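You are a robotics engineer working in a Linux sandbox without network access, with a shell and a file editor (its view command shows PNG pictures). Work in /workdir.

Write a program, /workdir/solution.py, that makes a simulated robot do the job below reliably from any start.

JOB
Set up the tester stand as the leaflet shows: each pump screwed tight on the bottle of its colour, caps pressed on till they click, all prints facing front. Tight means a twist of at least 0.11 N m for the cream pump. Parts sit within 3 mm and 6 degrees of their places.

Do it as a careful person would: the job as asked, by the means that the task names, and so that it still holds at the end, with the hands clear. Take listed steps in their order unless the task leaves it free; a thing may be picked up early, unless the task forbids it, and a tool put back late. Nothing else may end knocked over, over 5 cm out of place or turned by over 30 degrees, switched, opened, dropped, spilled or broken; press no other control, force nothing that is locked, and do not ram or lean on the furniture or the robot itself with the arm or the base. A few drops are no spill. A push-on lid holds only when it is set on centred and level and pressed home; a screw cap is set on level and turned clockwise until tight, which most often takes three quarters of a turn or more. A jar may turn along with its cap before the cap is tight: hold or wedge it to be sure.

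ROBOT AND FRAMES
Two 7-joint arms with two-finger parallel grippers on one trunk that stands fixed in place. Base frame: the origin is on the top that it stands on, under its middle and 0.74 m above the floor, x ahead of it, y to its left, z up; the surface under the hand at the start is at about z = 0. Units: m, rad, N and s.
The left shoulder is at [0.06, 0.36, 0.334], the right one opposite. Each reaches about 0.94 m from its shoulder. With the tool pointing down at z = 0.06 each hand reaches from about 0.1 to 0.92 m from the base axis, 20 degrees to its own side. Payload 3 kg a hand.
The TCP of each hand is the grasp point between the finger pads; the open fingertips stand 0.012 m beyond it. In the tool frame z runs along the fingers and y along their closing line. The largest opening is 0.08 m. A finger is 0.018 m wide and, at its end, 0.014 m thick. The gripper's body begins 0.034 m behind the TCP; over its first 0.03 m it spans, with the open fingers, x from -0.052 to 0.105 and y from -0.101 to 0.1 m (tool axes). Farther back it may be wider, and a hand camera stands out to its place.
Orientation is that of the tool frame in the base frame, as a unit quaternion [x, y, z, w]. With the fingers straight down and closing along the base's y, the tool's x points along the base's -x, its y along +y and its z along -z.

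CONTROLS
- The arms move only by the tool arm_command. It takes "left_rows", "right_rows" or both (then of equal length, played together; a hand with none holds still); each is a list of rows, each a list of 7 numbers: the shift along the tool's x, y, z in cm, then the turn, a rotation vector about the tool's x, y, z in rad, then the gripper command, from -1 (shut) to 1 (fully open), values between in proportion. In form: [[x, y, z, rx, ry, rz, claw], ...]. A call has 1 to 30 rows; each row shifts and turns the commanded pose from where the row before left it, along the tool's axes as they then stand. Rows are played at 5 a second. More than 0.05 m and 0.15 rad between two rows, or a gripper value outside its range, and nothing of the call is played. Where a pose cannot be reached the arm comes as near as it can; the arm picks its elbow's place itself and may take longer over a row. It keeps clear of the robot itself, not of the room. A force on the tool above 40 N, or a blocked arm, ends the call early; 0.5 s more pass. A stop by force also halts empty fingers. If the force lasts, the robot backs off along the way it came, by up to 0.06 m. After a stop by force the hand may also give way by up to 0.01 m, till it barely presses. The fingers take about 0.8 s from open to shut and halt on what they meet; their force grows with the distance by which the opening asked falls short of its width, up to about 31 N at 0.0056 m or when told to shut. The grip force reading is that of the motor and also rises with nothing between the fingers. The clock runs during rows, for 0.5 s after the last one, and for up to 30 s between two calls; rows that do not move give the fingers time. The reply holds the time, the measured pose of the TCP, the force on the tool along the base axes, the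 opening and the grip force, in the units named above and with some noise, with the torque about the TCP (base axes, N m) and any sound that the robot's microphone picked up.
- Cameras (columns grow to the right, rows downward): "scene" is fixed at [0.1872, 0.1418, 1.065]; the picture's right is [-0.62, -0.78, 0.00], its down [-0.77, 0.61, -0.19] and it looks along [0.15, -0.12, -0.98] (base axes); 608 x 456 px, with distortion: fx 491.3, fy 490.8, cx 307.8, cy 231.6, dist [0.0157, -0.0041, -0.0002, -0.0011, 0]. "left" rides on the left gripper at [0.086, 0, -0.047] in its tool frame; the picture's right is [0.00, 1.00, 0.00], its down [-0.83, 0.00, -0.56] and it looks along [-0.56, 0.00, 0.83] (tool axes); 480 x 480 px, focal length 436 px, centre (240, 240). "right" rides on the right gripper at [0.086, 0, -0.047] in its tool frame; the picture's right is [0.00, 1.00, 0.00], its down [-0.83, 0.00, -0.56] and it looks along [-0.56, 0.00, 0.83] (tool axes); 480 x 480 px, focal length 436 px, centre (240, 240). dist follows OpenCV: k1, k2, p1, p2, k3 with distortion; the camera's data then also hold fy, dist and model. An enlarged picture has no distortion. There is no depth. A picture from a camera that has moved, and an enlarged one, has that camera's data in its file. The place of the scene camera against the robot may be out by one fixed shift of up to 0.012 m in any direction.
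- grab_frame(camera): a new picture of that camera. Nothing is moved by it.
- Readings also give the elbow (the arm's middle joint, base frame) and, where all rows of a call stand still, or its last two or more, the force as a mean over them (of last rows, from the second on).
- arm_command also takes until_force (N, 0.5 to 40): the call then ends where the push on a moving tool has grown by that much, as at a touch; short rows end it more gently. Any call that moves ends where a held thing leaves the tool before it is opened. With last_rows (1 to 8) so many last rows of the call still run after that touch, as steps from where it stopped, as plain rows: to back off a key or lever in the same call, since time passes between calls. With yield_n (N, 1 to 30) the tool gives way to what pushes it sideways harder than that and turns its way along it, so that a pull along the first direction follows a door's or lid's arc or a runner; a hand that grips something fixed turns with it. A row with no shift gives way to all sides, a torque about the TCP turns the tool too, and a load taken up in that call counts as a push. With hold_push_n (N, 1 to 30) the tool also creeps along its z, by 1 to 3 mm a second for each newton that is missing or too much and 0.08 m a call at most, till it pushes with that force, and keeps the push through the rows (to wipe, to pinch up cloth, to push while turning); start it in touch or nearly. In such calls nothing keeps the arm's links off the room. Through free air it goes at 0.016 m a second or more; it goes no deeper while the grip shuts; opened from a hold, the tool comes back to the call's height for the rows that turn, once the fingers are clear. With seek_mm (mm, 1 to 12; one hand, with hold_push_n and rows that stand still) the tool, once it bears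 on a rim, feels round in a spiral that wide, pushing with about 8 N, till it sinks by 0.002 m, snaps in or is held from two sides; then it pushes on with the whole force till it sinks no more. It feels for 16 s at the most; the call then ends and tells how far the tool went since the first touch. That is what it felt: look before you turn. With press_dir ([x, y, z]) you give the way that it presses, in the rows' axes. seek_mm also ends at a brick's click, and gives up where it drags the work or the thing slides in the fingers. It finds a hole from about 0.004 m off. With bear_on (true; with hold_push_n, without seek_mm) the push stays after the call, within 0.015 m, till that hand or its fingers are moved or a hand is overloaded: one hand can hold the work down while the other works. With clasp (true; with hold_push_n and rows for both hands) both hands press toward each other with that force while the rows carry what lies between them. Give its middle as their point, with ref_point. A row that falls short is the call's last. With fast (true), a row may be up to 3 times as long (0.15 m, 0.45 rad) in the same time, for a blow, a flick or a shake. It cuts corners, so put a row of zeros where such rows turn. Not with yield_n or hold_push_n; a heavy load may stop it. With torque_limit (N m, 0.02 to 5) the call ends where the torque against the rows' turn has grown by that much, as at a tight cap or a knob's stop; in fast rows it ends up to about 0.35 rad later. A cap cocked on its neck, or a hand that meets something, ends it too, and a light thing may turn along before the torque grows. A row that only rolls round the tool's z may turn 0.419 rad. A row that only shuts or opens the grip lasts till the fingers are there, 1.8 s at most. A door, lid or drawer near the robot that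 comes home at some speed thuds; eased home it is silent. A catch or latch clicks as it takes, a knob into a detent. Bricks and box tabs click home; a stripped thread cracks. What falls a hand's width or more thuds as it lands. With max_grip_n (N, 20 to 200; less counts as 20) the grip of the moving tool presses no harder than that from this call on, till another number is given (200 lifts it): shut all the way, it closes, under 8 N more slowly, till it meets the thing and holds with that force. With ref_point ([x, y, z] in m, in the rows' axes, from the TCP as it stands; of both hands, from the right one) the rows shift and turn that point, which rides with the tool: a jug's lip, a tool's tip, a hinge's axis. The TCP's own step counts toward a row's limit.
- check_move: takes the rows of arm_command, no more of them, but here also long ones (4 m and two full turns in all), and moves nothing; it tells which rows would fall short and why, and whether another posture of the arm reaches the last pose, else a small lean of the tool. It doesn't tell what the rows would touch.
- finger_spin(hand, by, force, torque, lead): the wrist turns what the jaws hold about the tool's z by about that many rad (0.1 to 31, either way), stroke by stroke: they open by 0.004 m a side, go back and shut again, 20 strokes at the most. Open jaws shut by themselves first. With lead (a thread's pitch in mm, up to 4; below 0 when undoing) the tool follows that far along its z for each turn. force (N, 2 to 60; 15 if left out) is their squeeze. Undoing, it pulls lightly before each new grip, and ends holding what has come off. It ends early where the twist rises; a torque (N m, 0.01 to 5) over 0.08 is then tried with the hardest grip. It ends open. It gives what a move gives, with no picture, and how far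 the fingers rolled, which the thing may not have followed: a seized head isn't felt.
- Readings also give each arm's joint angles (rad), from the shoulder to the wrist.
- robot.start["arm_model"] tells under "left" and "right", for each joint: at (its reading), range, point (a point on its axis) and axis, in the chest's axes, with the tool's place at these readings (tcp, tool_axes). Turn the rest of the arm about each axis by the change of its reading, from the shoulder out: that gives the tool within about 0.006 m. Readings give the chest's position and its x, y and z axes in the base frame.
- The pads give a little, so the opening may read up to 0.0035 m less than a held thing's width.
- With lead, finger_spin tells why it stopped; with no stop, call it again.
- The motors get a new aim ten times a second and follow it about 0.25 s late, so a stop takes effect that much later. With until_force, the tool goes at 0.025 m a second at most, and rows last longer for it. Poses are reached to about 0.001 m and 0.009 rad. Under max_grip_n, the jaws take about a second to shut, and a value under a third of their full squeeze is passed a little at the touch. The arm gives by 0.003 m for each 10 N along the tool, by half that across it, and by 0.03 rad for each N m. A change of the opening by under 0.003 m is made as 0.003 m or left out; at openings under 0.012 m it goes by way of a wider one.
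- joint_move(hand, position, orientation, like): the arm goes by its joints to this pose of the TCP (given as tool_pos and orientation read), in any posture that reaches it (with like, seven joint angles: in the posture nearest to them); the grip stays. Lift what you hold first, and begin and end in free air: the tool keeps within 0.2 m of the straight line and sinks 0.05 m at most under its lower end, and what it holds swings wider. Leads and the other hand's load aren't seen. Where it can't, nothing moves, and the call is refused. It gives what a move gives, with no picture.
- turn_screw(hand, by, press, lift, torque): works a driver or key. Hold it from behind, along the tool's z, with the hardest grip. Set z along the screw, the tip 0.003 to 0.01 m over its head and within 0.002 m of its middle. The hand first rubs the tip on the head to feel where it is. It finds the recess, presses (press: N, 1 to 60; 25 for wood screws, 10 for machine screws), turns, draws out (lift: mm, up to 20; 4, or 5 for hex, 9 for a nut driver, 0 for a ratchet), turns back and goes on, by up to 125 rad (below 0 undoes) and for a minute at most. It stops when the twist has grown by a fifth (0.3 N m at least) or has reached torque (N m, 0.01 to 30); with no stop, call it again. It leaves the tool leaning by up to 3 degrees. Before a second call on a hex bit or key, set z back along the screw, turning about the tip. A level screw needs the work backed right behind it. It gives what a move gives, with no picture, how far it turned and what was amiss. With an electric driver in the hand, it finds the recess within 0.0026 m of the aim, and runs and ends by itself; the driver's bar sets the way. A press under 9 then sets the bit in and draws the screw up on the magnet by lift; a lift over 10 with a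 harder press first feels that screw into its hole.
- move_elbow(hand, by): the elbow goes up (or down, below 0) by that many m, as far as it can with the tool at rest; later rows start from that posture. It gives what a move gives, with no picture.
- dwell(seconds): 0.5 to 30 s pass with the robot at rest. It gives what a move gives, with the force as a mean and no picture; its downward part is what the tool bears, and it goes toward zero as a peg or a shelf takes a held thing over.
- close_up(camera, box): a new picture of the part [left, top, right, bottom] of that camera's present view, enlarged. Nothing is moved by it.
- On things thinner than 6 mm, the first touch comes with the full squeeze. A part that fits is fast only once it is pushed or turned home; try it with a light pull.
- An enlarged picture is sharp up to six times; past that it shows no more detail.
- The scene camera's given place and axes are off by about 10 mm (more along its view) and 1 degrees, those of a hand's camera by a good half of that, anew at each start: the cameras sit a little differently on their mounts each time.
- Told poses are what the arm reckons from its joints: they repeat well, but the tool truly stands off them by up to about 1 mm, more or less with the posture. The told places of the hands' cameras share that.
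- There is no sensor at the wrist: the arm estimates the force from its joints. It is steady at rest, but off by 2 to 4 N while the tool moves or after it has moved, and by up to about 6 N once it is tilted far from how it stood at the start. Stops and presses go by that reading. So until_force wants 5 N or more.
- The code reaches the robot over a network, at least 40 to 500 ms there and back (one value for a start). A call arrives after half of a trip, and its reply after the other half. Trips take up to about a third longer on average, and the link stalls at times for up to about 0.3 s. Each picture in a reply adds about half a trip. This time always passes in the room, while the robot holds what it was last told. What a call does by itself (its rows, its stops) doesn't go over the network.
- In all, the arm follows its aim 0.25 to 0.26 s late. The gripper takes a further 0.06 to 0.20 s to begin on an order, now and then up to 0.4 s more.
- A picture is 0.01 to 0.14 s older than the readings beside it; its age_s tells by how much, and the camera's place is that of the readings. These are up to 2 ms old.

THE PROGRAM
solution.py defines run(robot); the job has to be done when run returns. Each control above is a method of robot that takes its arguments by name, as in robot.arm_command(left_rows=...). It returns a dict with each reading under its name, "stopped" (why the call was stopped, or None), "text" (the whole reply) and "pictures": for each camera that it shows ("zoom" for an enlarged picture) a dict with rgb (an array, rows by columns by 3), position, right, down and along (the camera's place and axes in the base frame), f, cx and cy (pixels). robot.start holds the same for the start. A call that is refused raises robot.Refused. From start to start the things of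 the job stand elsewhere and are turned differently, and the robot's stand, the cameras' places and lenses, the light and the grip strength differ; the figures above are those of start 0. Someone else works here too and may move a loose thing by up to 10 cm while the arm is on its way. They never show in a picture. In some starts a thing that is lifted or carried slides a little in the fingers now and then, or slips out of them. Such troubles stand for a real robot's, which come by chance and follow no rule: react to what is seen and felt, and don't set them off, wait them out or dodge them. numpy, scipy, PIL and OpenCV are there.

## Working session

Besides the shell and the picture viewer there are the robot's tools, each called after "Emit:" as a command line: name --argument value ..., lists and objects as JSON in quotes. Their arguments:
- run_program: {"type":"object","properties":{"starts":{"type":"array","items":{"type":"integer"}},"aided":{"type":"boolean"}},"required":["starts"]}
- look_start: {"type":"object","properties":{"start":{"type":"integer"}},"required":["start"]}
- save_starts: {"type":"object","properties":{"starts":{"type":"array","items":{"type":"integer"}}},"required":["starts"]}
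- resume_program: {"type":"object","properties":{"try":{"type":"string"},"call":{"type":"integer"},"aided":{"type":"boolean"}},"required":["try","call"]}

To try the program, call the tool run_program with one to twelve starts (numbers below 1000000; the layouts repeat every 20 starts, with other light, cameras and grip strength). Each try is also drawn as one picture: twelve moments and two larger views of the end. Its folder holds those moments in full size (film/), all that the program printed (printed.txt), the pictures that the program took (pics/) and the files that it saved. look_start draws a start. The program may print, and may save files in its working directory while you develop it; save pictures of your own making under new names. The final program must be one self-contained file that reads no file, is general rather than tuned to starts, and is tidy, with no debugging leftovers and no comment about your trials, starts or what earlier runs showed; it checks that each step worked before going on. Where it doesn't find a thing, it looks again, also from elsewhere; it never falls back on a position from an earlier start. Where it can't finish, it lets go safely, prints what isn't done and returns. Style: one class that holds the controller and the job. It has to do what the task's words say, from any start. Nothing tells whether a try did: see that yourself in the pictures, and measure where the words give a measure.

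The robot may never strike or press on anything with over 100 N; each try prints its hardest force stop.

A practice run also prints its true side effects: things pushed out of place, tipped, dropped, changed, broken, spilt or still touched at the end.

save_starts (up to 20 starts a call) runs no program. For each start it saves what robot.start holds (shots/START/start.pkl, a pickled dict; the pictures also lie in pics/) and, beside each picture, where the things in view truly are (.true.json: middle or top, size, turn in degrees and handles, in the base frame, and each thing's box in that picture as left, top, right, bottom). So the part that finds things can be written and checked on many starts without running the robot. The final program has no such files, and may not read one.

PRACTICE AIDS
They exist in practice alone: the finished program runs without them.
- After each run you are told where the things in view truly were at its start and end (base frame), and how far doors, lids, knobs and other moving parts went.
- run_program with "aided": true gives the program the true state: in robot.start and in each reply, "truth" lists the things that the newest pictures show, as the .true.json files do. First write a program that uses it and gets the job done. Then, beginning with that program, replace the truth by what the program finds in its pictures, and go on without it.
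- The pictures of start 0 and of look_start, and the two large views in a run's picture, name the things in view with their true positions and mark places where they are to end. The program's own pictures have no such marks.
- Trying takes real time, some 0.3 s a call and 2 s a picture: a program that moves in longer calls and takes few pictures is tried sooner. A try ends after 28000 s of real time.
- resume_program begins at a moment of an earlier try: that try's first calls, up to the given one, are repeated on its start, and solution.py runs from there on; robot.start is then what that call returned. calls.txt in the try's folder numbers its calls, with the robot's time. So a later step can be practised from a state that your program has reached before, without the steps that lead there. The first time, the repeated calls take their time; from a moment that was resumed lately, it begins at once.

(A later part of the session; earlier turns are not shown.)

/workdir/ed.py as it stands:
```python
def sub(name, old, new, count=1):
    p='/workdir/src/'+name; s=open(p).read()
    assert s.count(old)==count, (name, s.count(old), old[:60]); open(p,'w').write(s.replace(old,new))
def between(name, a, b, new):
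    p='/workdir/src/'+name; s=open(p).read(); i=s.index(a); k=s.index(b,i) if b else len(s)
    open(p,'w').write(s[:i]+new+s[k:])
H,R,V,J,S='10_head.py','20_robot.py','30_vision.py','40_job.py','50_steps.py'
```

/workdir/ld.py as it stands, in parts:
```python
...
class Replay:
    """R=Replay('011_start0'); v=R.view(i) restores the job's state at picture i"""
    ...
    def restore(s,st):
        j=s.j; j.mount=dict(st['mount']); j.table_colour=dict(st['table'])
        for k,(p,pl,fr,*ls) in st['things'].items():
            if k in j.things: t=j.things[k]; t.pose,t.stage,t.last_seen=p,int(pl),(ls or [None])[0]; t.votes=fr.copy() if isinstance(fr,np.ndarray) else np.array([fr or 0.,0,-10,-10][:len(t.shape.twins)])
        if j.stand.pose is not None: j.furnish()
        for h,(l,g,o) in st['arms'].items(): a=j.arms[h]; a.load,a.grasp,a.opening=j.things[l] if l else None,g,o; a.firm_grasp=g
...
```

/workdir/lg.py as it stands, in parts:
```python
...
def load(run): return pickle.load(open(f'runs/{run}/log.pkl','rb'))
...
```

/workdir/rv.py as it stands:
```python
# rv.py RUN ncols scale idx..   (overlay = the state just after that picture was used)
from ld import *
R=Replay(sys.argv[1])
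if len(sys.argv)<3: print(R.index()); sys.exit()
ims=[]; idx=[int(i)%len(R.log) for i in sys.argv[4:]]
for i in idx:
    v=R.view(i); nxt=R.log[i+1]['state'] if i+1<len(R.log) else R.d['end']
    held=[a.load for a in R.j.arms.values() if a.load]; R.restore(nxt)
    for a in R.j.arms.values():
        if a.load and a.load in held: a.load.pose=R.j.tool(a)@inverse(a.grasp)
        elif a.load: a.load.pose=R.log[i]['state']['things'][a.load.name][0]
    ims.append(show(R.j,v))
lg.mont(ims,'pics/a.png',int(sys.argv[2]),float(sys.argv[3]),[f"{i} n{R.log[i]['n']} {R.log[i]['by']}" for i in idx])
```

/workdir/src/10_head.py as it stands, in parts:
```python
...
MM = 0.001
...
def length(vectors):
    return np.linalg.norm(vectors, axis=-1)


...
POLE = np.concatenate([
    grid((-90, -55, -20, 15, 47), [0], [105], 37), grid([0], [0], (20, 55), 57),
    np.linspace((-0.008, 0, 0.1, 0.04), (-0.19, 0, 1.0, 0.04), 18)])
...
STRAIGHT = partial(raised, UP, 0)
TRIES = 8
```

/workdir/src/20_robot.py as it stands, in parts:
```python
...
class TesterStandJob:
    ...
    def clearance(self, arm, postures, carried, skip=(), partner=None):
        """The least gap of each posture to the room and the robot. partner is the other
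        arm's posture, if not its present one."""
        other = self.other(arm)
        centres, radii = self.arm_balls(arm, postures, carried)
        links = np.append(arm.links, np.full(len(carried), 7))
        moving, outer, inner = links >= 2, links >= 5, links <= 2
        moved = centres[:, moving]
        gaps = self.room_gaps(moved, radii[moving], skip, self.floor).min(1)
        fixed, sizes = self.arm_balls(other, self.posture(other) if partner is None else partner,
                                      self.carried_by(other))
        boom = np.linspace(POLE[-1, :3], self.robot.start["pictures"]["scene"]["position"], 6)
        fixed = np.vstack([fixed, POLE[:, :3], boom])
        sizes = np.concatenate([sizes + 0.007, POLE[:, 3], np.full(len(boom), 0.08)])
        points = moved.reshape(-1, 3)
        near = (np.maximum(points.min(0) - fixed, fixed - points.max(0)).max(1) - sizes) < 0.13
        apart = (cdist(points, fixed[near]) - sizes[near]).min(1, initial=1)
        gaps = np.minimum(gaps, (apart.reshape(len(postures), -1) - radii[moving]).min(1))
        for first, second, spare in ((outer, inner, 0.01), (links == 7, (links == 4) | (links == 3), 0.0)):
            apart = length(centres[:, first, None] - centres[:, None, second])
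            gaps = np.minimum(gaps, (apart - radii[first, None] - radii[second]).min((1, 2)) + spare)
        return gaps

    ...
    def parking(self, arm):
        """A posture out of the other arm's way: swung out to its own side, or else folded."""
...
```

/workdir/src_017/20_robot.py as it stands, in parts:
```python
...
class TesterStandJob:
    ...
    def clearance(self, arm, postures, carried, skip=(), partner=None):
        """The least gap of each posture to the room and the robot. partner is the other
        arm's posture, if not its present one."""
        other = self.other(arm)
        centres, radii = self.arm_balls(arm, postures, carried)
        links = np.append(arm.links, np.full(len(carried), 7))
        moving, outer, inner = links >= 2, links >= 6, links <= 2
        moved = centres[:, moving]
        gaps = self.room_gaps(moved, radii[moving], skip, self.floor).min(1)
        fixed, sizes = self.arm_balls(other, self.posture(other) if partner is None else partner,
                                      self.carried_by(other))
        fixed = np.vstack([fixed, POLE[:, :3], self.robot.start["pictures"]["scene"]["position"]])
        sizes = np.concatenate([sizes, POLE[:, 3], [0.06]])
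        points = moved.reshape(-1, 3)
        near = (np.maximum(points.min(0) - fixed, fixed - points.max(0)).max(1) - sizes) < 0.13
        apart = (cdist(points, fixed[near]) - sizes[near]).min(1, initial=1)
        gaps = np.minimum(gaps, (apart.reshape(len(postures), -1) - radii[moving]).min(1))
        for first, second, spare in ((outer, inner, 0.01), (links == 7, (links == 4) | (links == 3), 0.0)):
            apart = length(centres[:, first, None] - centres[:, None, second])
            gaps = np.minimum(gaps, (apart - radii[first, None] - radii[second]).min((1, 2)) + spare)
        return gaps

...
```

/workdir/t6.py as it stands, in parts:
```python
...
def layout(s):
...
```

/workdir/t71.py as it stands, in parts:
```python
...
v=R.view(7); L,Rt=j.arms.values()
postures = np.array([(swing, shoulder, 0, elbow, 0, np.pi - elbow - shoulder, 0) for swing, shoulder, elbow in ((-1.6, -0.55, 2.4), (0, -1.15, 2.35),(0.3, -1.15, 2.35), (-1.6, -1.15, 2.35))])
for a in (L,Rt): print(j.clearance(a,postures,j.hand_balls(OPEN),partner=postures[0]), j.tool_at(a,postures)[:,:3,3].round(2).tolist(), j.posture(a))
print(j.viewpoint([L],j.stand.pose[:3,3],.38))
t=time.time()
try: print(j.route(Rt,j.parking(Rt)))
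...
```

```bash
cd /workdir && cp -r src src_033 && python - <<'E'
from ed import *
sub(R,'''        boom = np.linspace(POLE[-1, :3], self.robot.start["pictures"]["scene"]["position"], 6)
        fixed = np.vstack([fixed, POLE[:, :3], boom])
        sizes = np.concatenate([sizes + 0.007, POLE[:, 3], np.full(len(boom), 0.08)])
''','''        fixed = np.vstack([fixed, POLE[:, :3], self.robot.start["pictures"]["scene"]["position"]])
        sizes = np.concatenate([sizes + 0.007, POLE[:, 3], [0.06]])
''')
E
cat ld.py; cat t6.py; cat base_dev.py | head -60; ls shots | wc -l; python - <<'E'
import pickle,glob,numpy as np
P=[]
for f in sorted(glob.glob('/workdir/shots/*/start.pkl')):
    d=pickle.load(open(f,'rb')); P.append((f.split('/')[-2],np.round(d['pictures']['scene']['position'],2)))
for p in P: print(p[0],p[1],end='; ')
E
```

```text
import pickle,time,lg,glob,json,sys
exec(''.join(open(f).read() for f in sorted(glob.glob('src/[1-8]*.py'))))
np.set_printoptions(precision=4,suppress=True,linewidth=170)
class Fake:
    class Refused(Exception): pass
    def __init__(s,start): s.start=start
    def grab_frame(s,camera): return {'pictures':{camera:s.start['pictures'][camera]}}
def job(s): return TesterStandJob(Fake(pickle.load(open(f'shots/{s}/start.pkl','rb'))))
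def show(j,v,things=None,sc=1,poses=None):
    im=cv2.resize(np.clip(v.raw,0,255).astype(np.uint8),None,fx=sc,fy=sc,interpolation=cv2.INTER_CUBIC)
    for k,th in enumerate(things or j.things.values()):
        pose=th.pose if poses is None else poses[k]
        if pose is None or not th.colour: continue
        for P,col in((j.outline(v,th,pose)[0],(255,0,0)),(j.inner_lines(v,th,pose)[0],(0,80,255))):
            for u in (j.project(v,P)[0]+.5)*sc-.5: cv2.circle(im,(int(u[0]*16),int(u[1]*16)),12,col,-1,cv2.LINE_AA,4)
    return im
exec(open('dev.py').read())
class Replay:
    """R=Replay('011_start0'); v=R.view(i) restores the job's state at picture i"""
    def __init__(s,run):
        s.d=pickle.load(open(f'runs/{run}/log.pkl','rb')); s.log=s.d['log']; s.fake=Fake(s.d['start']); s.j=Dev(s.fake); s.j.readings=s.log[0]['readings']
    def restore(s,st):
        j=s.j; j.mount=dict(st['mount']); j.table_colour=dict(st['table'])
        for k,(p,pl,fr,*ls) in st['things'].items():
            if k in j.things: t=j.things[k]; t.pose,t.stage,t.last_seen=p,int(pl),(ls or [None])[0]; t.votes=fr.copy() if isinstance(fr,np.ndarray) else np.array([fr or 0.,0,-10,-10][:len(t.shape.twins)])
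        if j.stand.pose is not None: j.furnish()
        for h,(l,g,o) in st['arms'].items(): a=j.arms[h]; a.load,a.grasp,a.opening=j.things[l] if l else None,g,o; a.firm_grasp=g
    def view(s,i,restore=True):
        e=s.log[i]; j=s.j
        if restore: s.restore(e['state'])
        j.readings=e['readings']; j.truth=e['truth']
        pic={**e['pic'],'rgb':cv2.imdecode(np.frombuffer(e['pic']['rgb'],np.uint8),1)}
        s.fake.grab_frame=lambda camera:{'pictures':{camera:pic}}
        v=TesterStandJob.snapshot(j,e['cam']); v.truth=e['truth']; return v
    def index(s): return ' '.join(f"{i}:{e['n']}{e['cam'][0]}:{e['by']}" for i,e in enumerate(s.log))
# offline planning on the true layouts
from ld import *
import re
def layout(s):
    j=job(s); T={}
    for f in glob.glob(f'shots/{s}/**/*.true.json',recursive=True):
        d=json.load(open(f)); d=d if isinstance(d,list) else d.get('things',d)
        for t in d: T.setdefault((t['name'],*np.round(t['centre'],2)),t)
    lf=[t for t in T.values() if t['name']=='leaflet'][0]
    j.find_stand=None
    if lf['yaw']>-60: P=frame((.395,-.17,0) if lf['centre'][0]>.59 else (.3246,-.0993,0),(0,0,-45*DEGREE))
    else: P=frame((.36,{0:.1}.get(s,min((.1,-.1,-.2,.2,0),key=lambda y:abs(y-lf['centre'][1]))),0),(0,0,-np.pi/2))
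    j.leaf=apply(inverse(P),np.array([lf['centre']]))[0]; j.stand.pose=P; j.furnish(); j.floor=0
    for t in T.values():
        kind={v:k for k,v in TRUE_NAME.items()}.get(t['name'])
        if not kind: continue
        pose=frame(np.array(t['centre'])-[0,0,TRUE_MID[kind]],(0,0,t['yaw']*DEGREE))
        if kind in('bottle','cap','block','rest','rack'): pose[2,3]=0
        c=[x for x in j.things.values() if x.kind==kind and x.pose is None]
        if c: c[0].pose=pose
    j.readings=dict(j.readings)
    for a in j.arms.values(): j.readings[f'{a.hand}_joint angles']=j.parking(a)*[0.3,1,1,1,1,1,1]
    for t in j.things.values(): t.votes=np.array([1.,0,-10,-10][:len(t.shape.twins)])
    return j
def chain(j,th,onward,later={}):
    '''moves th (in thought) till it can go on; returns text, ok'''
    out=[]
    for _ in range(5):
        with j.imagining(later): plan=j.plan(th,onward)
        if plan: return out,plan
        same = upper_side(th.pose)
        for goal in () if th.kind in HOLDERS and upright(th.pose) else (*j.quarter_turns(th), same):
            p=j.plan_move(th,goal,onward,later,goal is same)
            if p: break
        else: return out,None
        arm,g,way,down=p; out.append(f"{arm.hand[0]}{goal.round(1)}c{way.cost:.0f}+{down.cost:.0f}".replace(' ',''))
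        th.pose=down.spot@inverse(resting(th.shape,goal))@resting(th.shape,np.round(goal))
    return out,None
def onward_of(j,step):
    th,base,*e=step.action.args; return partial(j.way_in,th,th.seat@(e[0] if e else np.eye(4)),base)
if __name__=='__main__':
  for s in map(int,sys.argv[1:]):
    j=layout(s); out=[]; t0=time.time(); steps=j.steps()
    B=j.things['block']; later={n:t.seat for n,t in j.things.items() if t.kind in('bottle','pump','cap')}
    if B.pose is not None:
        o,p=chain(j,B,onward_of(j,steps[-2]),later); out+=['STAGE']*len(o)+o+['NOSTAGE']*(not p)
    for st in steps[2:]:
        th,f=st.thing,st.action.func
        if th.pose is None: out.append('?'); th.pose=th.seat; continue
        try:
            if f==j.tighten: arm,q,low,arc=j.plan_strokes(th); out.append(f'{arm.hand[0]}{arc:.1f}' if arc<2.29 else '')
            elif f==j.press_home: arm,touch,way=j.plan_press(th); out.append(f'pr{np.arccos(-touch[2,2])/DEGREE:.0f}' if touch[2,2]>-.99 else '')
            else:
                on=onward_of(j,st); o,p=chain(j,th,on); out+=o
                if not p: raise Setback()
                arm,g,way=p; w2=on(arm,g)
                out.append(f"{th.kind[:3]}:{arm.hand[0]}{np.arccos(-g[2,2])/DEGREE:.0f}°{way.cost:.0f}+{w2.cost:.0f}"+(f'x{g[0,3]/MM:.0f}' if th.kind=='card' else '')); j.active=arm
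        except Setback as e: out.append('FAIL '+th.kind)
        th.pose=th.seat
    print(s,f'{time.time()-t0:.0f}s',' '.join(filter(None,out)),flush=True)
import numpy as np, time, pickle, json
from scipy.spatial.transform import Rotation as Rot
CAM=np.array([0.086,0,-0.047]); ALONG=np.array([-0.5625,0,0.8268])
def Rz(a): return Rot.from_rotvec([0,0,a]).as_matrix()
def Ry(a): return Rot.from_rotvec([0,a,0]).as_matrix()
def Rx(a): return Rot.from_rotvec([a,0,0]).as_matrix()
DOWN=np.diag([-1.,1,-1])
def ori(yaw,pitch=0): return Rz(yaw)@Ry(pitch)@DOWN
class Dev:
    def __init__(s,robot):
        s.r=robot; s.last=robot.start; s.claw={'left':1,'right':1}; s.log=[]; s.n=0
    def pose(s,h): return np.array(s.last[h+'_tool_pos']),Rot.from_quat(s.last[h+'_orientation']).as_matrix()
    def call(s,name,**k):
        r=getattr(s.r,name)(**k); s.n+=1
        if 'left_tool_pos' in r: s.last=r
        return r
    def go(s,h,p,R=None,step=0.045,hold=0,**k):
        p0,R0=s.pose(h); p=np.array(p,float); R=R0 if R is None else R
        rv=Rot.from_matrix(R0.T@R).as_rotvec()
        n=int(max(1,np.ceil(np.linalg.norm(p-p0)/step),np.ceil(np.linalg.norm(rv)/0.14)))
        rows=[];Rc=R0
        for i in range(n):
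            rows.append([*(Rc.T@(p-p0)/n*100),*(rv/n),s.claw[h]]); Rc=Rc@Rot.from_rotvec(rv/n).as_matrix()
        rows+=[[0,0,0,0,0,0,s.claw[h]]]*hold
        rows=[[float(x) for x in r] for r in rows]
        for i in range(0,len(rows),30):
            r=s.call('arm_command',**{h+'_rows':rows[i:i+30]},**k)
            if r['stopped']: print('STOP',r['stopped']); break
        p1,R1=s.pose(h)
        e=np.linalg.norm(p1-p); a=np.linalg.norm(Rot.from_matrix(R1.T@R).as_rotvec())
        if e>0.003 or a>0.02: print('short',h,p.round(3),round(e,4),round(a,3),r['text'][:200].split('\n')[0])
        return r
    def grip(s,h,w,n=1,**k):
        s.claw[h]=float(np.clip(w/0.04-1,-1,1))
        return s.call('arm_command',**{h+'_rows':[[0,0,0,0,0,0,s.claw[h]]]*n},**k)
    def view(s,h,X,yaw,d,pitch=0):
        R=ori(yaw,pitch); p=np.array(X)-R@(ALONG*d+CAM)
        return s.go(h,p,R,hold=1)
    def snap(s,h,tag,box=None):
        r=s.call('grab_frame',camera=h) if box is None else s.call('close_up',camera=h,box=[int(b) for b in box])
        pic=list(r['pictures'].values())[0]
        e=dict(tag=tag,cam=h,n=s.n,pic=pic,truth=r.get('truth'),last={k:v for k,v in s.last.items() if k not in('pictures','text','truth')})
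        s.log.append(e); return r
    def save(s): pickle.dump(s.log,open('log.pkl','wb'))
40
0 [0.19 0.14 1.06]; 1 [ 0.05 -0.94  1.15]; 10 [0.06 0.87 0.66]; 100 [0.01 0.08 1.03]; 101 [-0.17  0.27  0.74]; 102 [-0.23 -0.28  0.78]; 103 [-0.17 -0.28  0.66]; 104 [ 0.63 -0.8   0.77]; 105 [ 0.06 -0.11  1.01]; 106 [0.05 0.75 0.71]; 107 [-0.26  0.24  0.66]; 108 [ 0.78 -0.81  0.63]; 109 [ 0.51 -0.96  0.33]; 11 [-0.13  0.79  0.78]; 110 [0.06 0.93 0.53]; 111 [0.14 0.49 1.05]; 112 [0.2  0.09 1.05]; 113 [-0.2   0.09  0.8 ]; 114 [ 0.18 -0.85  0.55]; 115 [-0.13  0.33  0.7 ]; 116 [-0.09 -0.01  0.87]; 117 [-0.   -0.08  1.05]; 118 [ 0.18 -0.12  1.03]; 119 [0.15 0.07 1.05]; 12 [ 0.02 -0.17  1.05]; 13 [ 0.31 -1.17  0.91]; 14 [ 0.09 -0.1   1.14]; 15 [-0.15  0.27  0.74]; 16 [-0.04 -0.01  1.01]; 17 [ 0.13 -0.02  1.08]; 18 [0.02 0.25 0.85]; 19 [-0.05 -0.03  1.01]; 2 [0.07 0.54 1.39]; 3 [-0.15 -0.3   0.66]; 4 [ 0.69 -0.71  0.82]; 5 [-0.06  0.28  0.85]; 6 [0.03 0.79 0.65]; 7 [ 0.55 -0.92  1.19]; 8 [ 0.61 -0.77  0.8 ]; 9 [ 0.58 -0.79  1.17]; 
```

```bash
cd /workdir && python - <<'E'
from ed import *
sub(R,'''            postures = np.array([(swing, shoulder, 0, elbow, 0, np.pi - elbow - shoulder, 0)
                                 for swing, shoulder, elbow in ((-1.6, -0.55, 2.4), (0, -1.15, 2.35),
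                                                                (0.3, -1.15, 2.35), (-1.6, -1.15, 2.35))])
''','''            bends = [(swing, -0.55, 2.4) for swing in (-1.6, -2.0, -1.2)]
            bends += [(swing, -1.15, 2.35) for swing in (0, 0.3, -1.6, -0.8)]
            postures = np.array([(swing, shoulder, 0, elbow, 0, np.pi - elbow - shoulder, 0)
                                 for swing, shoulder, elbow in bends])
''')
sub(H,'TRIES = 8','TRIES = 12')
E
cat > t80.py <<'E'
from t6 import *
for s in list(range(20))+list(range(100,120)):
    j=layout(s); print(s,[ (a.park[:2].round(1).tolist()) for a in j.arms.values()],end='; ')
R=Replay('033_start2086'); R.restore(R.d['end']); j=R.j
print([j.parking(a) for a in j.arms.values()])
E
python t80.py; grep -n -B3 -A6 "met something" runs/033_start2081/notes.txt | head -40; grep -n "grip" runs/033_start2081/moves.txt | grep -i "as much" 
```

```text
0 [[-1.6, -0.6], [-1.6, -0.6]]; 1 [[-1.6, -0.6], [-1.6, -0.6]]; 2 [[-1.6, -0.6], [-1.6, -0.6]]; 3 [[-1.6, -0.6], [-2.0, -0.6]]; 4 [[0.0, -1.2], [-1.6, -0.6]]; 5 [[-1.6, -0.6], [-1.6, -0.6]]; 6 [[-1.2, -0.6], [-1.6, -0.6]]; 7 [[0.0, -1.2], [-1.6, -0.6]]; 8 [[0.0, -1.2], [-1.6, -0.6]]; 9 [[0.0, -1.2], [-1.6, -0.6]]; 10 [[-2.0, -0.6], [-1.6, -0.6]]; 11 [[-1.6, -0.6], [-1.6, -0.6]]; 12 [[-1.6, -0.6], [-1.6, -0.6]]; 13 [[0.0, -1.2], [-1.6, -0.6]]; 14 [[-1.6, -0.6], [-1.6, -0.6]]; 15 [[-1.6, -0.6], [-1.6, -0.6]]; 16 [[-1.6, -0.6], [-1.6, -0.6]]; 17 [[-1.6, -0.6], [-1.6, -0.6]]; 18 [[-1.6, -0.6], [-1.6, -0.6]]; 19 [[-1.6, -0.6], [-1.6, -0.6]]; 100 [[-1.6, -0.6], [-1.6, -0.6]]; 101 [[-1.6, -0.6], [-1.6, -0.6]]; 102 [[-1.6, -0.6], [-1.6, -0.6]]; 103 [[-1.6, -0.6], [-2.0, -0.6]]; 104 [[0.0, -1.2], [-1.6, -0.6]]; 105 [[-1.6, -0.6], [-1.6, -0.6]]; 106 [[0.0, -1.2], [-1.6, -0.6]]; 107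 [[0.3, -1.2], [-1.6, -0.6]]; 108 [[0.0, -1.2], [-1.6, -0.6]]; 109 [[0.0, -1.2], [-1.6, -0.6]]; 110 [[-1.6, -0.6], [-1.6, -0.6]]; 111 [[-1.6, -0.6], [-1.6, -0.6]]; 112 [[-1.6, -0.6], [-1.6, -0.6]]; 113 [[0.0, -1.2], [-1.6, -0.6]]; 114 [[-1.6, -0.6], [-2.0, -0.6]]; 115 [[-1.6, -1.2], [-1.6, -0.6]]; 116 [[-1.6, -0.6], [-1.6, -0.6]]; 117 [[-1.6, -0.6], [-1.6, -0.6]]; 118 [[-1.6, -0.6], [-1.6, -0.6]]; 119 [[-1.6, -0.6], [-1.6, -0.6]]; [array([-1.6   , -0.55  ,  0.    ,  2.4   ,  0.    ,  1.2916,  0.    ]), array([-2.    , -0.55  ,  0.    ,  2.4   ,  0.    ,  1.2916,  0.    ])]
44-[285 519s p88]    load 87 orange bottle  [-0.3 -0.3  0. ] [-0. -0.  0.] err [0.1 0.7 0.1] yaw 0.2 tilt 0.1/0 base [-1.6 -0.6]
45-[294 530s p90] done the orange bottle in its socket left err [ 1.6  0.6 -0.5] yaw 0.1 tilt 0.0/0 ['pink bottle']
46-[294 530s p90]    take green pump right up [-0. -0.  1.] grasp [-4.  0. 17.] [ 0.42  0.   -0.91] cost 5.3 top 0.121 votes [0.]
47:[306 555s p92] SETBACK the fingers met something on their way to the green pump
48-[312 565s p94]    locate green pump ('up [0. 0. 1.] merit 0.87', 'err [ 1.8 -0.1  0. ] tilt 0.0/0')
49-[312 565s p94]    locate pink bottle ('up [ 0.  1. -0.] merit 0.78', 'err [ 0.7  1.1 -0. ] yaw 0.4 tilt 90.0/90')
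50-[312 565s p94]    take green pump right up [0. 0. 1.] grasp [-4.  0. 17.] [ 0.42  0.   -0.91] cost 6.5 top 0.121 votes [0.]
51-[329 600s p96] STOP joint_move stopped (right hand): the held thing left the tool; the commanded pose is now the measured one
52-[329 602s p96] SETBACK the green pump slipped out of the fingers
53-[333 610s p98]    locate green pump ('up [ 0.96 -0.   -0.28] merit 0.80', 'err [0.9 0.5 0.1] tilt 106.2/107')
214:306 555s p92 r arm_c glide<grip<take<take<fetch<install<attempt<at [0.5452, -0.4813, 0.1316] F [-0.5, -0.4, -3.3] w 0.036 stopped in row 3 (right hand): the force on the tool changed by as much as was asked; the  
```

```bash
cd /workdir && sed -n 206,216p runs/033_start2081/moves.txt | cut -c1-260; sed -n 222,234p runs/033_start2081/moves.txt | cut -c1-220; python - <<'E'
from ld import *
R=Replay('033_start2081')
for c in R.d['calls']:
    if c['n'] in (305,306): print(c['n'],c['k'],c['reply']['stopped'],c['reply']['right_contact_force'],c['reply']['right_torque'],c['reply']['right_joint angles'])
E
python rv.py 033_start2081 2 1.2 90 91 94 95
```

```text
296 543s p90 l joint swing<travel<take_turn<take<take<fetch<instal [0.4059, 0.7511, 0.4519] F [2.0, -0.7, 1.0] w 0.0418  
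297 545s p90 l joint swing<travel<take_turn<take<take<fetch<instal [0.1129, 0.7746, 0.5606] F [1.0, -0.4, 0.0] w 0.0418  
298 546s p90 l joint swing<travel<take_turn<take<take<fetch<instal [0.0494, 0.7448, 0.413] F [0.8, -0.6, 1.3] w 0.0418  
299 549s p90 r joint swing<travel<take_turn<take<take<fetch<instal [0.544, -0.479, 0.2118] F [-1.6, -0.3, 0.4] w 0.0608  
300 550s p90 r arm_c set_fingers<take<take<fetch<install<attempt<a [0.544, -0.4792, 0.2118] F [-1.4, -0.7, 0.6] w 0.0357  
302 552s p91 r arm_c glide<take<take<fetch<install<attempt<attempt [0.5436, -0.4807, 0.139] F [-1.7, 0.4, 0.3] w 0.0357  
304 553s p92 r arm_c glide<settle<take<take<fetch<install<attempt< [0.5445, -0.4806, 0.1396] F [-0.5, -2.5, -0.5] w 0.0357  
305 554s p92 r arm_c glide<settle<take<take<fetch<install<attempt< [0.5445, -0.4806, 0.1394] F [-0.5, -2.3, -0.6] w 0.0357  
306 555s p92 r arm_c glide<grip<take<take<fetch<install<attempt<at [0.5452, -0.4813, 0.1316] F [-0.5, -0.4, -3.3] w 0.036 stopped in row 3 (right hand): the force on the tool changed by as much as was asked; the  
307 556s p92 r arm_c set_fingers<back_out<back_out<attempt<attempt [0.5449, -0.481, 0.1323] F [-3.0, -0.9, -2.3] w 0.044  
308 558s p92 r arm_c glide<back_out<back_out<attempt<attempt<work< [0.5443, -0.4783, 0.2113] F [-1.1, 0.7, -3.6] w 0.044  
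316 579s p94 r arm_c set_fingers<take<take<fetch<install<attempt<a [0.5452, -0.4797, 0.2125] F [-0.3, -0.4, -0.7] w 0.036  
318 580s p95 r arm_c glide<take<take<fetch<install<attempt<attempt [0.5437, -0.4813, 0.1385] F [-0.4, -0.1, 0.6] w 0.036  
320 582s p96 r arm_c glide<settle<take<take<fetch<install<attempt< [0.5427, -0.4804, 0.1386] F [-0.9, -0.5, -1.2] w 0.036  
321 582s p96 r arm_c glide<settle<take<take<fetch<install<attempt< [0.5435, -0.481, 0.1395] F [-1.1, 1.3, -1.6] w 0.036  
322 584s p96 r arm_c glide<settle<take<take<fetch<install<attempt< [0.5444, -0.4804, 0.1387] F [-1.2, 0.5, -0.5] w 0.036  
323 586s p96 r arm_c glide<grip<take<take<fetch<install<attempt<at [0.5483, -0.4805, 0.091] F [-1.5, -1.3, -1.4] w 0.036  
324 587s p96 r arm_c set_fingers<grip<take<take<fetch<install<atte [0.5483, -0.4805, 0.091] F [-1.5, -1.4, -1.4] w 0.027  
325 589s p96 r arm_c glide<lift<lift<take<take<fetch<install<attem [0.5435, -0.4806, 0.1216] F [-1.2, -0.4, -2.9] w 0.027  
326 591s p96 r arm_c glide<lift<lift<take<take<fetch<install<attem [0.5435, -0.4802, 0.2117] F [-1.4, 0.6, -2.2] w 0.027  
327 598s p96 r joint swing<travel<take_turn<hover<hover<set_in<ins [0.5079, -0.4721, 0.1919] F [1.3, -1.2, -1.8] w 0.027  
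328 600s p96 r joint swing<travel<take_turn<hover<hover<set_in<ins [0.4756, -0.3983, 0.1891] F [-1.2, -1.2, -2.6] w 0.027  
329 602s p96 r joint swing<travel<take_turn<hover<hover<set_in<ins [0.417, -0.21, 0.1895] F [-0.5, 1.4, 1.6] w 0.0 stopped (right hand): the held thing left the tool; the commanded pose is now the measured 
330 606s p96 r joint swing<travel<take_turn<look_at<search<inspect [0.4139, -0.1633, 0.2933] F [-0.4, -0.4, -1.1] w 0.0  
305 {'right_rows': [[0.034717898859324546, 2.53686436980106e-05, 0.04998628160021629, 0.005098694020396342, 0.0014347164447469913, -0.0018986267305221756, -0.09999999999999987], [0.0, 0.0, 0.0, 0.0, 0.0, 0.0, -0.09999999999999987]]} None [-0.5, -2.3, -0.6] [0.46, -0.09, 0.06] [-1.038, 0.232, 0.845, 2.557, 0.805, 0.08, -1.349]
306 {'right_rows': [[0.1621245319003054, -0.017265795941986968, 0.45644601882767744, 0.00027439614780298577, 0.00011946513705436633, -0.0003399732420163892, -0.09999999999999987], [0.1620758403248454, -0.017085435880364402, 0.4564700970718817, 0.00027439614780298577, 0.00011946513705436633, -0.0003399732420163892, -0.09999999999999987], [0.16202708456027642, -0.01690508578409697, 0.45649412000656625, 0.00027439614780298577, 0.00011946513705436633, -0.0003399732420163892, -0.09999999999999987], [0.1619782646166006, -0.016724745690182945, 0.45651808762680274, 0.00027439614780298577, 0.00011946513705436633, -0.0003399732420163892, -0.09999999999999987], [0.1619293805038332, -0.01654441563561855, 0.4565419999276744, 0.00027439614780298577, 0.00011946513705436633, -0.0003399732420163892, -0.09999999999999987], [0.16188043223200257, -0.01636409565739795, 0.4565658569042756, 0.00027439614780298577, 0.00011946513705436633, -0.0003399732420163892, -0.09999999999999987], [0.16183141981115035, -0.01618378579251324,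 0.45658965855171224, 0.00027439614780298577, 0.00011946513705436633, -0.0003399732420163892, -0.09999999999999987], [0.1617823432513313, -0.016003486077954446, 0.4566134048651015, 0.00027439614780298577, 0.00011946513705436633, -0.0003399732420163892, -0.09999999999999987], [0.16173320256261334, -0.0158231965507095, 0.4566370958395718, 0.00027439614780298577, 0.00011946513705436633, -0.0003399732420163892, -0.09999999999999987], [0.16168399775507752, -0.015642917247764267, 0.45666073147026304, 0.00027439614780298577, 0.00011946513705436633, -0.0003399732420163892, -0.09999999999999987], [0.0, 0.0, 0.0, 0.0, 0.0, 0.0, -0.09999999999999987]], 'until_force': 7} stopped in row 3 (right hand): the force on the tool changed by as much as was asked; the commanded pose now lies on the row's line, as far along as the tool got [-0.5, -0.4, -3.3] [0.26, -0.11, -0.21] [-1.028, 0.264, 0.833, 2.553, 0.796, 0.051, -1.351]
```

View /workdir/pics/a.png

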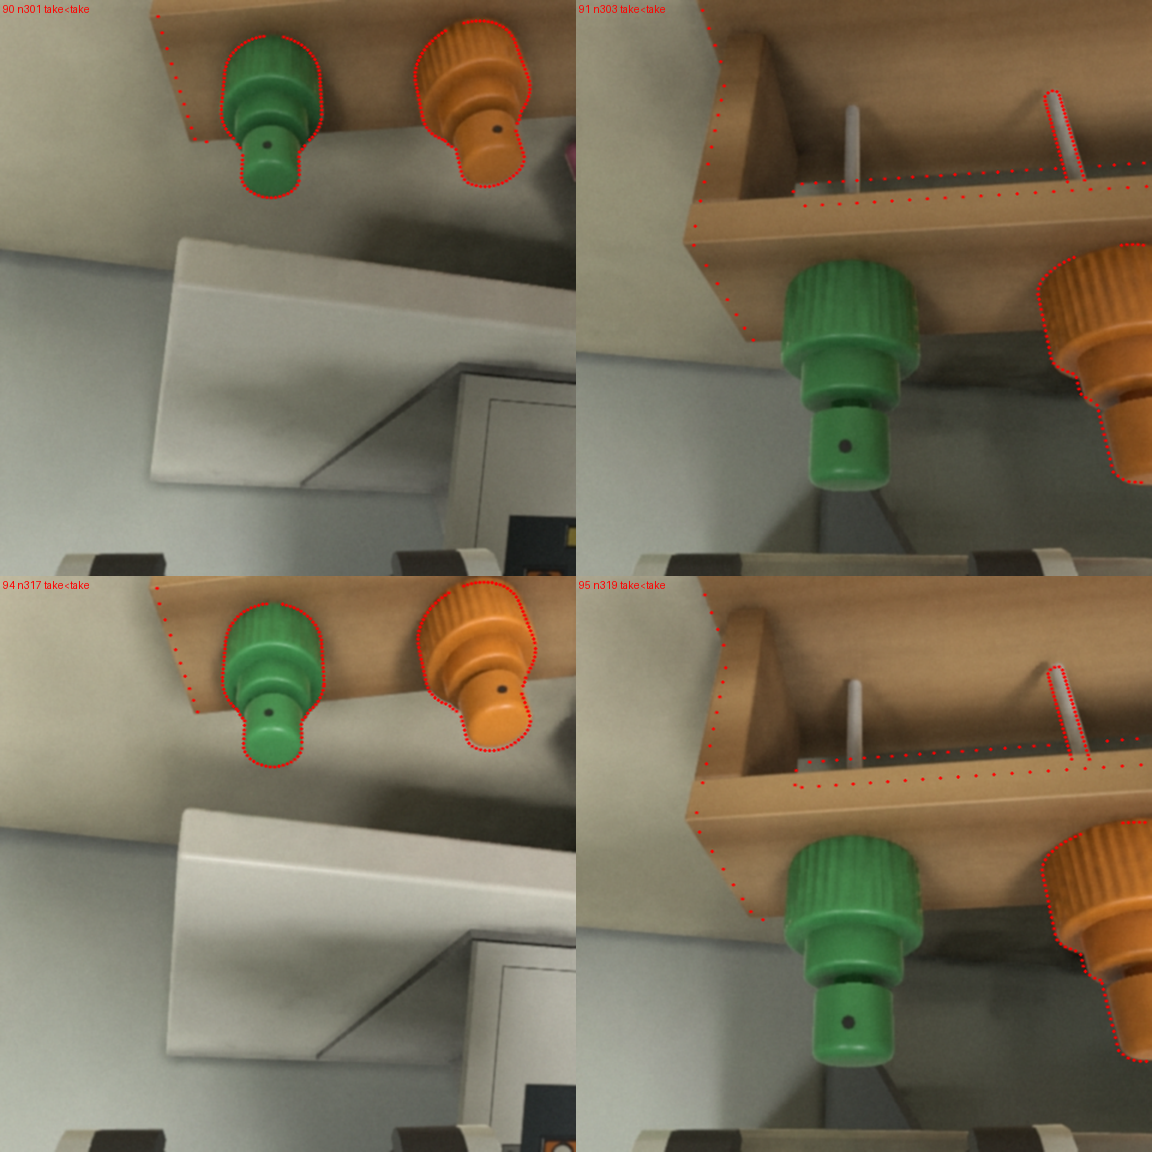

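```bash
cd /workdir && for r in 2089 2090; do grep -n -B4 -A5 "short of its seat" runs/033_start$r/notes.txt | cut -c1-330; n=$(grep "short of its seat" runs/033_start$r/notes.txt | head -1 | sed 's/\[\([0-9]*\).*/\1/'); awk -v n=$n '$1>=n-4 && $1<=n+10' runs/033_start$r/moves.txt | cut -c1-200; done
```

```text
38-[336 742s p72]    take pink pump right up [-0. -0.  1.] grasp [ 0.  0. 14.] [ 0.  0. -1.] cost 0.3 top 0.121 votes [0.]
39-[349 768s p75]    load 74 pink pump  [-0.8  0.2 -0. ] [-0.  0.  0.] err [-0.2  0.   0.8] tilt 0.0/0 base [-0.2  0.5]
40-[351 770s p76]    load 75 pink pump  [-0.8  0.1 -0. ] [-0.  0.  0.] err [0.3 0.2 0. ] tilt 0.0/0 base [-0.   0.3]
41-[354 779s p76] SEEK None {'time': 795.9, 'the right tool went since the first touch': [0.0, 0.0022, 0.0002]}
42:[354 796s p76] SETBACK the pink pump stopped 6 mm short of its seat
43-[358 801s p77]    load 76 pink pump  [-0.7 -0.1 -0. ] [-0. -0. -0.] err [-0.   0.8  0.7] tilt 0.3/2 base [-0. -0.]
44-[360 803s p78]    load 77 pink pump  [-0.6 -0.2 -0. ] [ 0. -0.  0.] err [0.2 0.8 0.2] tilt 0.3/2 base [ 0.  -0.1]
45-[368 818s p80] done the pink pump on its bottle right err [-0.1  1.   0. ] tilt 0.0/0 
46-[402 903s p81] STOP finger_spin the twist at the wrist rose to the torque asked for
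47-[409 924s p83] done the pink pump screwed tight right err [0.9 1.  0. ] tilt 0.0/0 
350 770s p75 r arm_c glide<hover<hover<set_in<install<attempt<atte [0.3264, -0.097, 0.1881] F [-0.9, 1.1, 3.5] w 0.0267  
352 777s p76 r arm_c glide<set_in<install<attempt<attempt<work<run [0.3266, -0.0966, 0.1307] F [-1.1, 1.6, 2.2] w 0.0267  
353 779s p76 r arm_c glide<set_in<install<attempt<attempt<work<run [0.3269, -0.096, 0.1216] F [-1.3, 0.6, 1.2] w 0.0267 stopped in row 8 (right hand): the force on the tool changed by as much as was a
354 796s p76 r arm_c set_in<install<attempt<attempt<work<run<<modu [0.3274, -0.0941, 0.1218] F [-0.5, -1.8, 7.1] w 0.0267  
355 798s p76 r arm_c glide<back_out<back_out<attempt<attempt<work< [0.3246, -0.0985, 0.2263] F [-0.2, 1.1, 0.0] w 0.0267  
356 800s p76 r joint swing<travel<take_turn<hover<hover<set_in<ins [0.3256, -0.0977, 0.2283] F [-0.1, 0.7, -0.4] w 0.0267  
357 801s p76 r arm_c glide<hover<hover<set_in<install<attempt<atte [0.3262, -0.0965, 0.2278] F [-0.2, 0.3, 0.4] w 0.0267  
359 803s p77 r arm_c glide<hover<hover<set_in<install<attempt<atte [0.3265, -0.0977, 0.1883] F [-1.5, 1.0, 2.1] w 0.0267  
361 810s p78 r arm_c glide<set_in<install<attempt<attempt<work<run [0.3258, -0.0976, 0.1284] F [-0.7, 1.2, 2.9] w 0.0267  
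362 812s p78 r arm_c glide<set_in<install<attempt<attempt<work<run [0.326, -0.0975, 0.1167] F [-0.9, 2.2, 1.7] w 0.0267 stopped in row 8 (right hand): the force on the tool changed by as much as was a
363 814s p78 r arm_c set_fingers<let_go<install<attempt<attempt<wo [0.326, -0.0975, 0.1166] F [-0.9, 2.3, 1.0] w 0.0419  
364 815s p78 r arm_c let_go<install<attempt<attempt<work<run<<modu [0.326, -0.0975, 0.1166] F [-0.9, 2.3, 1.1] w 0.0419  
41-[283 648s p71]    take green pump left up [-0.  0.  1.] grasp [-4.  0. 17.] [ 0.42  0.   -0.91] cost 4.9 top 0.156 votes [0.]
42-[296 683s p74]    load 73 green pump  [-1.3 -0.2  0.6] [-0.  0.  0.] err [ 1.6 -0.9  0.3] tilt 0.4/0 base [-0.3  0.2]
43-[298 686s p75]    load 74 green pump  [-1.3  0.4  0.6] [-0.  0.  0.] err [ 1.6 -0.6  0.6] tilt 0.4/1 base [-0.4  0.5]
44-[301 695s p75] SEEK None {'time': 712.2, 'the left tool went since the first touch': [-0.0018, -0.0019, -0.0004]}
45:[301 712s p75] SETBACK the green pump stopped 5 mm short of its seat
46-[304 717s p76]    load 75 green pump  [-0.   0.3  0. ] [-0.  0.  0.] err [-0.  -0.4 -0.1] tilt 0.2/2 base [-0.4 -0.2]
47-[306 719s p77]    load 76 green pump  [-0.7  0.4  0.3] [-0. -0.  0.] err [ 0.5 -0.1 -0. ] tilt 0.4/3 base [-0.1 -0.2]
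48-[314 736s p79] done the green pump on its bottle left err [-1.1 -0.4 -0. ] tilt 0.0/0 ['orange bottle']
49-[348 841s p80] STOP finger_spin the twist at the wrist rose to the torque asked for
50-[355 864s p82] done the green pump screwed tight right err [-0.1 -0.4 -0. ] tilt 0.0/0 ['orange bottle']
297 686s p74 l arm_c glide<hover<hover<set_in<install<attempt<atte [0.3618, 0.1842, 0.1906] F [-0.7, -1.0, 1.4] w 0.0269  
299 693s p75 l arm_c glide<set_in<install<attempt<attempt<work<run [0.3613, 0.1844, 0.1317] F [-1.1, -1.8, 2.6] w 0.0269  
300 695s p75 l arm_c glide<set_in<install<attempt<attempt<work<run [0.3613, 0.1845, 0.1244] F [-1.1, -1.1, 2.3] w 0.0269 stopped in row 6 (left hand): the force on the tool changed by as much as was a
301 712s p75 l arm_c set_in<install<attempt<attempt<work<run<<modu [0.3599, 0.1822, 0.1242] F [-0.3, 2.4, 10.5] w 0.0269  
302 715s p75 l arm_c glide<back_out<back_out<attempt<attempt<work< [0.3627, 0.183, 0.228] F [-1.6, -0.5, -1.8] w 0.0269  
303 717s p75 l arm_c glide<hover<hover<set_in<install<attempt<atte [0.3627, 0.183, 0.2309] F [-2.1, -0.2, -1.3] w 0.0269  
305 719s p76 l arm_c glide<hover<hover<set_in<install<attempt<atte [0.3623, 0.1834, 0.191] F [-0.6, -0.4, 1.3] w 0.0269  
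307 727s p77 l arm_c glide<set_in<install<attempt<attempt<work<run [0.3631, 0.1831, 0.1314] F [-1.1, -0.7, 2.6] w 0.0269  
308 729s p77 l arm_c glide<set_in<install<attempt<attempt<work<run [0.3645, 0.1828, 0.1192] F [-1.3, -1.7, 7.8] w 0.0269  
309 731s p77 l arm_c set_fingers<let_go<install<attempt<attempt<wo [0.3643, 0.1829, 0.1191] F [-1.5, -1.1, 1.9] w 0.0416  
310 732s p77 l arm_c let_go<install<attempt<attempt<work<run<<modu [0.3644, 0.1829, 0.1192] F [-1.5, -1.2, 1.9] w 0.0416  
311 734s p77 l arm_c glide<let_go<install<attempt<attempt<work<run [0.3636, 0.1831, 0.1569] F [-0.9, -1.1, 0.4] w 0.0416  
```

```bash
cd /workdir && cat > t81.py <<'E'
from ld import *
import os
for run in sorted(os.listdir('runs')):
    if not os.path.exists(f'runs/{run}/log.pkl') or run<'027': continue
    d=pickle.load(open(f'runs/{run}/log.pkl','rb')); log=d['log']; C=d['calls']
    for k,c in enumerate(C):
        if c['by'].startswith('glide<set_in') and not C[k+1]['by'].startswith('glide<set_in'):
            e=log[c['p']-1]; h=c['hand']; name=e['state']['arms'][h][0]
            if not name or 'pump' not in name or not e['truth']: continue
            tool=np.array(e['readings'][h+'_tool_pos']); end=np.array(c['reply'][h+'_tool_pos'])
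            g=lambda n:min((t for t in e['truth'] if t['name']==n),key=lambda t:length((t['centre']-tool)[:2]))
            try: p,b=g('cream pump'),g('hand cream bottle')
            except ValueError: continue
            off=(np.array(p['centre'])+end-tool-b['centre'])
            print(run,c['n'],name[:5],'off',(off[:2]/MM).round(1),f'{length(off[:2])/MM:.1f}','hover off',((np.array(p['centre'])-b['centre'])[:2]/MM).round(1),'z',f"{(p['centre'][2]+end[2]-tool[2]+.01)/MM:.1f}",'tilt',p['tilt'],'SEEK' if 'seek_mm' in C[k+1]['k'] else '')
E
python t81.py
```

```text
027_start2020 151 green off [0.  0.6] 0.6 hover off [ 0. -1.] z 102.3 tilt 0 
027_start2020 217 pink  off [ 0.7 -0.6] 0.9 hover off [0. 0.] z 101.9 tilt 0 
027_start2020 289 orang off [0.1 0.1] 0.1 hover off [ 0. -1.] z 102.3 tilt 0 
027_start2022 150 green off [-0.2  0. ] 0.2 hover off [ 0. -1.] z 101.5 tilt 0 
027_start2022 209 pink  off [-0.4  0.7] 0.8 hover off [0. 0.] z 102.3 tilt 0 
027_start2022 273 orang off [-0.2  0.7] 0.7 hover off [0. 0.] z 101.5 tilt 0 
027_start2024 151 green off [-0.3  0.7] 0.8 hover off [0. 0.] z 101.5 tilt 0 
027_start2024 211 pink  off [0.6 1.2] 1.3 hover off [0. 0.] z 102.0 tilt 0 
027_start2024 270 orang off [0.1 0.3] 0.3 hover off [0. 0.] z 101.7 tilt 0 
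027_start2025 161 green off [ 1.3 -0.8] 1.5 hover off [ 0. -1.] z 101.7 tilt 0 
027_start2025 223 pink  off [0.2 0.1] 0.2 hover off [ 0. -1.] z 102.4 tilt 0 
027_start2025 293 orang off [0.4 0.7] 0.8 hover off [-1.  1.] z 101.9 tilt 0 
027_start2026 153 green off [0.1 0.4] 0.4 hover off [-1.  1.] z 102.1 tilt 0 
027_start2026 220 pink  off [0.1 1.1] 1.1 hover off [0. 0.] z 101.7 tilt 0 
027_start2026 289 orang off [0.4 0.3] 0.5 hover off [ 0. -1.] z 102.3 tilt 0 
027_start2028 162 green off [ 0.2 -0.1] 0.2 hover off [0. 0.] z 101.6 tilt 1 
027_start2028 224 pink  off [ 0.3 -0.8] 0.9 hover off [-1. -1.] z 101.5 tilt 0 
027_start2028 292 orang off [0.2 0. ] 0.2 hover off [0. 0.] z 102.2 tilt 0 
027_start2031 197 green off [ 0.7 -0.4] 0.8 hover off [0. 0.] z 102.0 tilt 0 
027_start2031 261 pink  off [0.8 0.4] 0.9 hover off [0. 0.] z 102.1 tilt 0 
027_start2031 329 orang off [0.6 0.7] 0.9 hover off [-1.  0.] z 102.3 tilt 0 
027_start2034 149 green off [-0.6  1.2] 1.3 hover off [-1.  1.] z 102.6 tilt 0 
027_start2034 212 pink  off [1.7 0.8] 1.9 hover off [0. 2.] z 101.8 tilt 0 
027_start2034 274 orang off [0.2 0.5] 0.5 hover off [0. 0.] z 101.9 tilt 0 
030_start2042 201 green off [1.3 0.3] 1.3 hover off [ 1. -1.] z 102.3 tilt 1 
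032_start2060 147 green off [ 1.1 -1.2] 1.6 hover off [ 0. -1.] z 101.8 tilt 0 
032_start2060 215 pink  off [1.2 0. ] 1.2 hover off [1. 0.] z 101.6 tilt 0 
032_start2060 271 orang off [ 0.6 -0.6] 0.8 hover off [0. 0.] z 101.9 tilt 0 
032_start2061 175 green off [ 0.9 -1.9] 2.1 hover off [ 1. -1.] z 102.4 tilt 0 
032_start2061 244 pink  off [ 0.4 -0.1] 0.4 hover off [0. 0.] z 102.2 tilt 0 
032_start2061 312 orang off [0.5 0.2] 0.5 hover off [0. 0.] z 102.3 tilt 1 
032_start2069 199 green off [0.5 0.1] 0.5 hover off [0. 0.] z 102.3 tilt 1 
032_start2069 269 pink  off [0.6 1.4] 1.5 hover off [0. 0.] z 101.8 tilt 0 
032_start2069 337 orang off [-0.7 -1.2] 1.4 hover off [-1. -1.] z 101.9 tilt 1 
032_start2079 314 green off [0.4 0.5] 0.6 hover off [0. 0.] z 102.4 tilt 0 
032_start2079 390 pink  off [-0.2 -0.5] 0.5 hover off [0. 0.] z 101.6 tilt 0 
032_start2079 457 orang off [-0.2 -0.1] 0.2 hover off [0. 0.] z 106.8 tilt 0 SEEK
033_start2081 360 orang off [1.8 0.3] 1.8 hover off [2. 0.] z 105.9 tilt 1 SEEK
033_start2082 142 green off [-0.6  1.4] 1.5 hover off [-1.  0.] z 102.1 tilt 1 
033_start2082 215 pink  off [-0.7 -0.6] 0.9 hover off [ 0. -1.] z 101.9 tilt 0 
033_start2082 281 orang off [-0.2  0.2] 0.3 hover off [-1.  0.] z 102.3 tilt 0 
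033_start2084 238 green off [-0.4  0.4] 0.6 hover off [0. 0.] z 102.4 tilt 0 
033_start2084 305 pink  off [0.3 0.2] 0.4 hover off [0. 0.] z 102.2 tilt 1 
033_start2084 370 orang off [ 1.4 -0.1] 1.4 hover off [0. 1.] z 101.8 tilt 0 
033_start2089 288 green off [-0.   0.3] 0.3 hover off [ 0. -1.] z 101.5 tilt 0 
033_start2089 353 pink  off [1.5 1. ] 1.8 hover off [1. 0.] z 107.5 tilt 0 SEEK
033_start2089 362 pink  off [0.5 0.2] 0.5 hover off [1. 0.] z 102.4 tilt 2 
033_start2089 428 orang off [ 0.7 -1. ] 1.2 hover off [ 0. -1.] z 102.3 tilt 0 
033_start2090 300 green off [-2.5  0.3] 2.5 hover off [-2.  0.] z 106.8 tilt 1 SEEK
033_start2090 308 green off [ 1.2 -0.6] 1.3 hover off [-1.  0.] z 102.2 tilt 3 
033_start2090 375 pink  off [ 0.2 -0.7] 0.7 hover off [ 0. -1.] z 102.5 tilt 0 
033_start2095 200 green off [-0.   0.8] 0.8 hover off [-1.  0.] z 106.5 tilt 0 SEEK
033_start2095 271 pink  off [0.4 0.5] 0.6 hover off [0. 0.] z 102.2 tilt 0 
033_start2097 451 green off [ 0.4 -1. ] 1.1 hover off [ 0. -1.] z 102.6 tilt 0 
033_start2097 519 pink  off [-0.6  0.7] 0.9 hover off [0. 0.] z 101.8 tilt 0 
```

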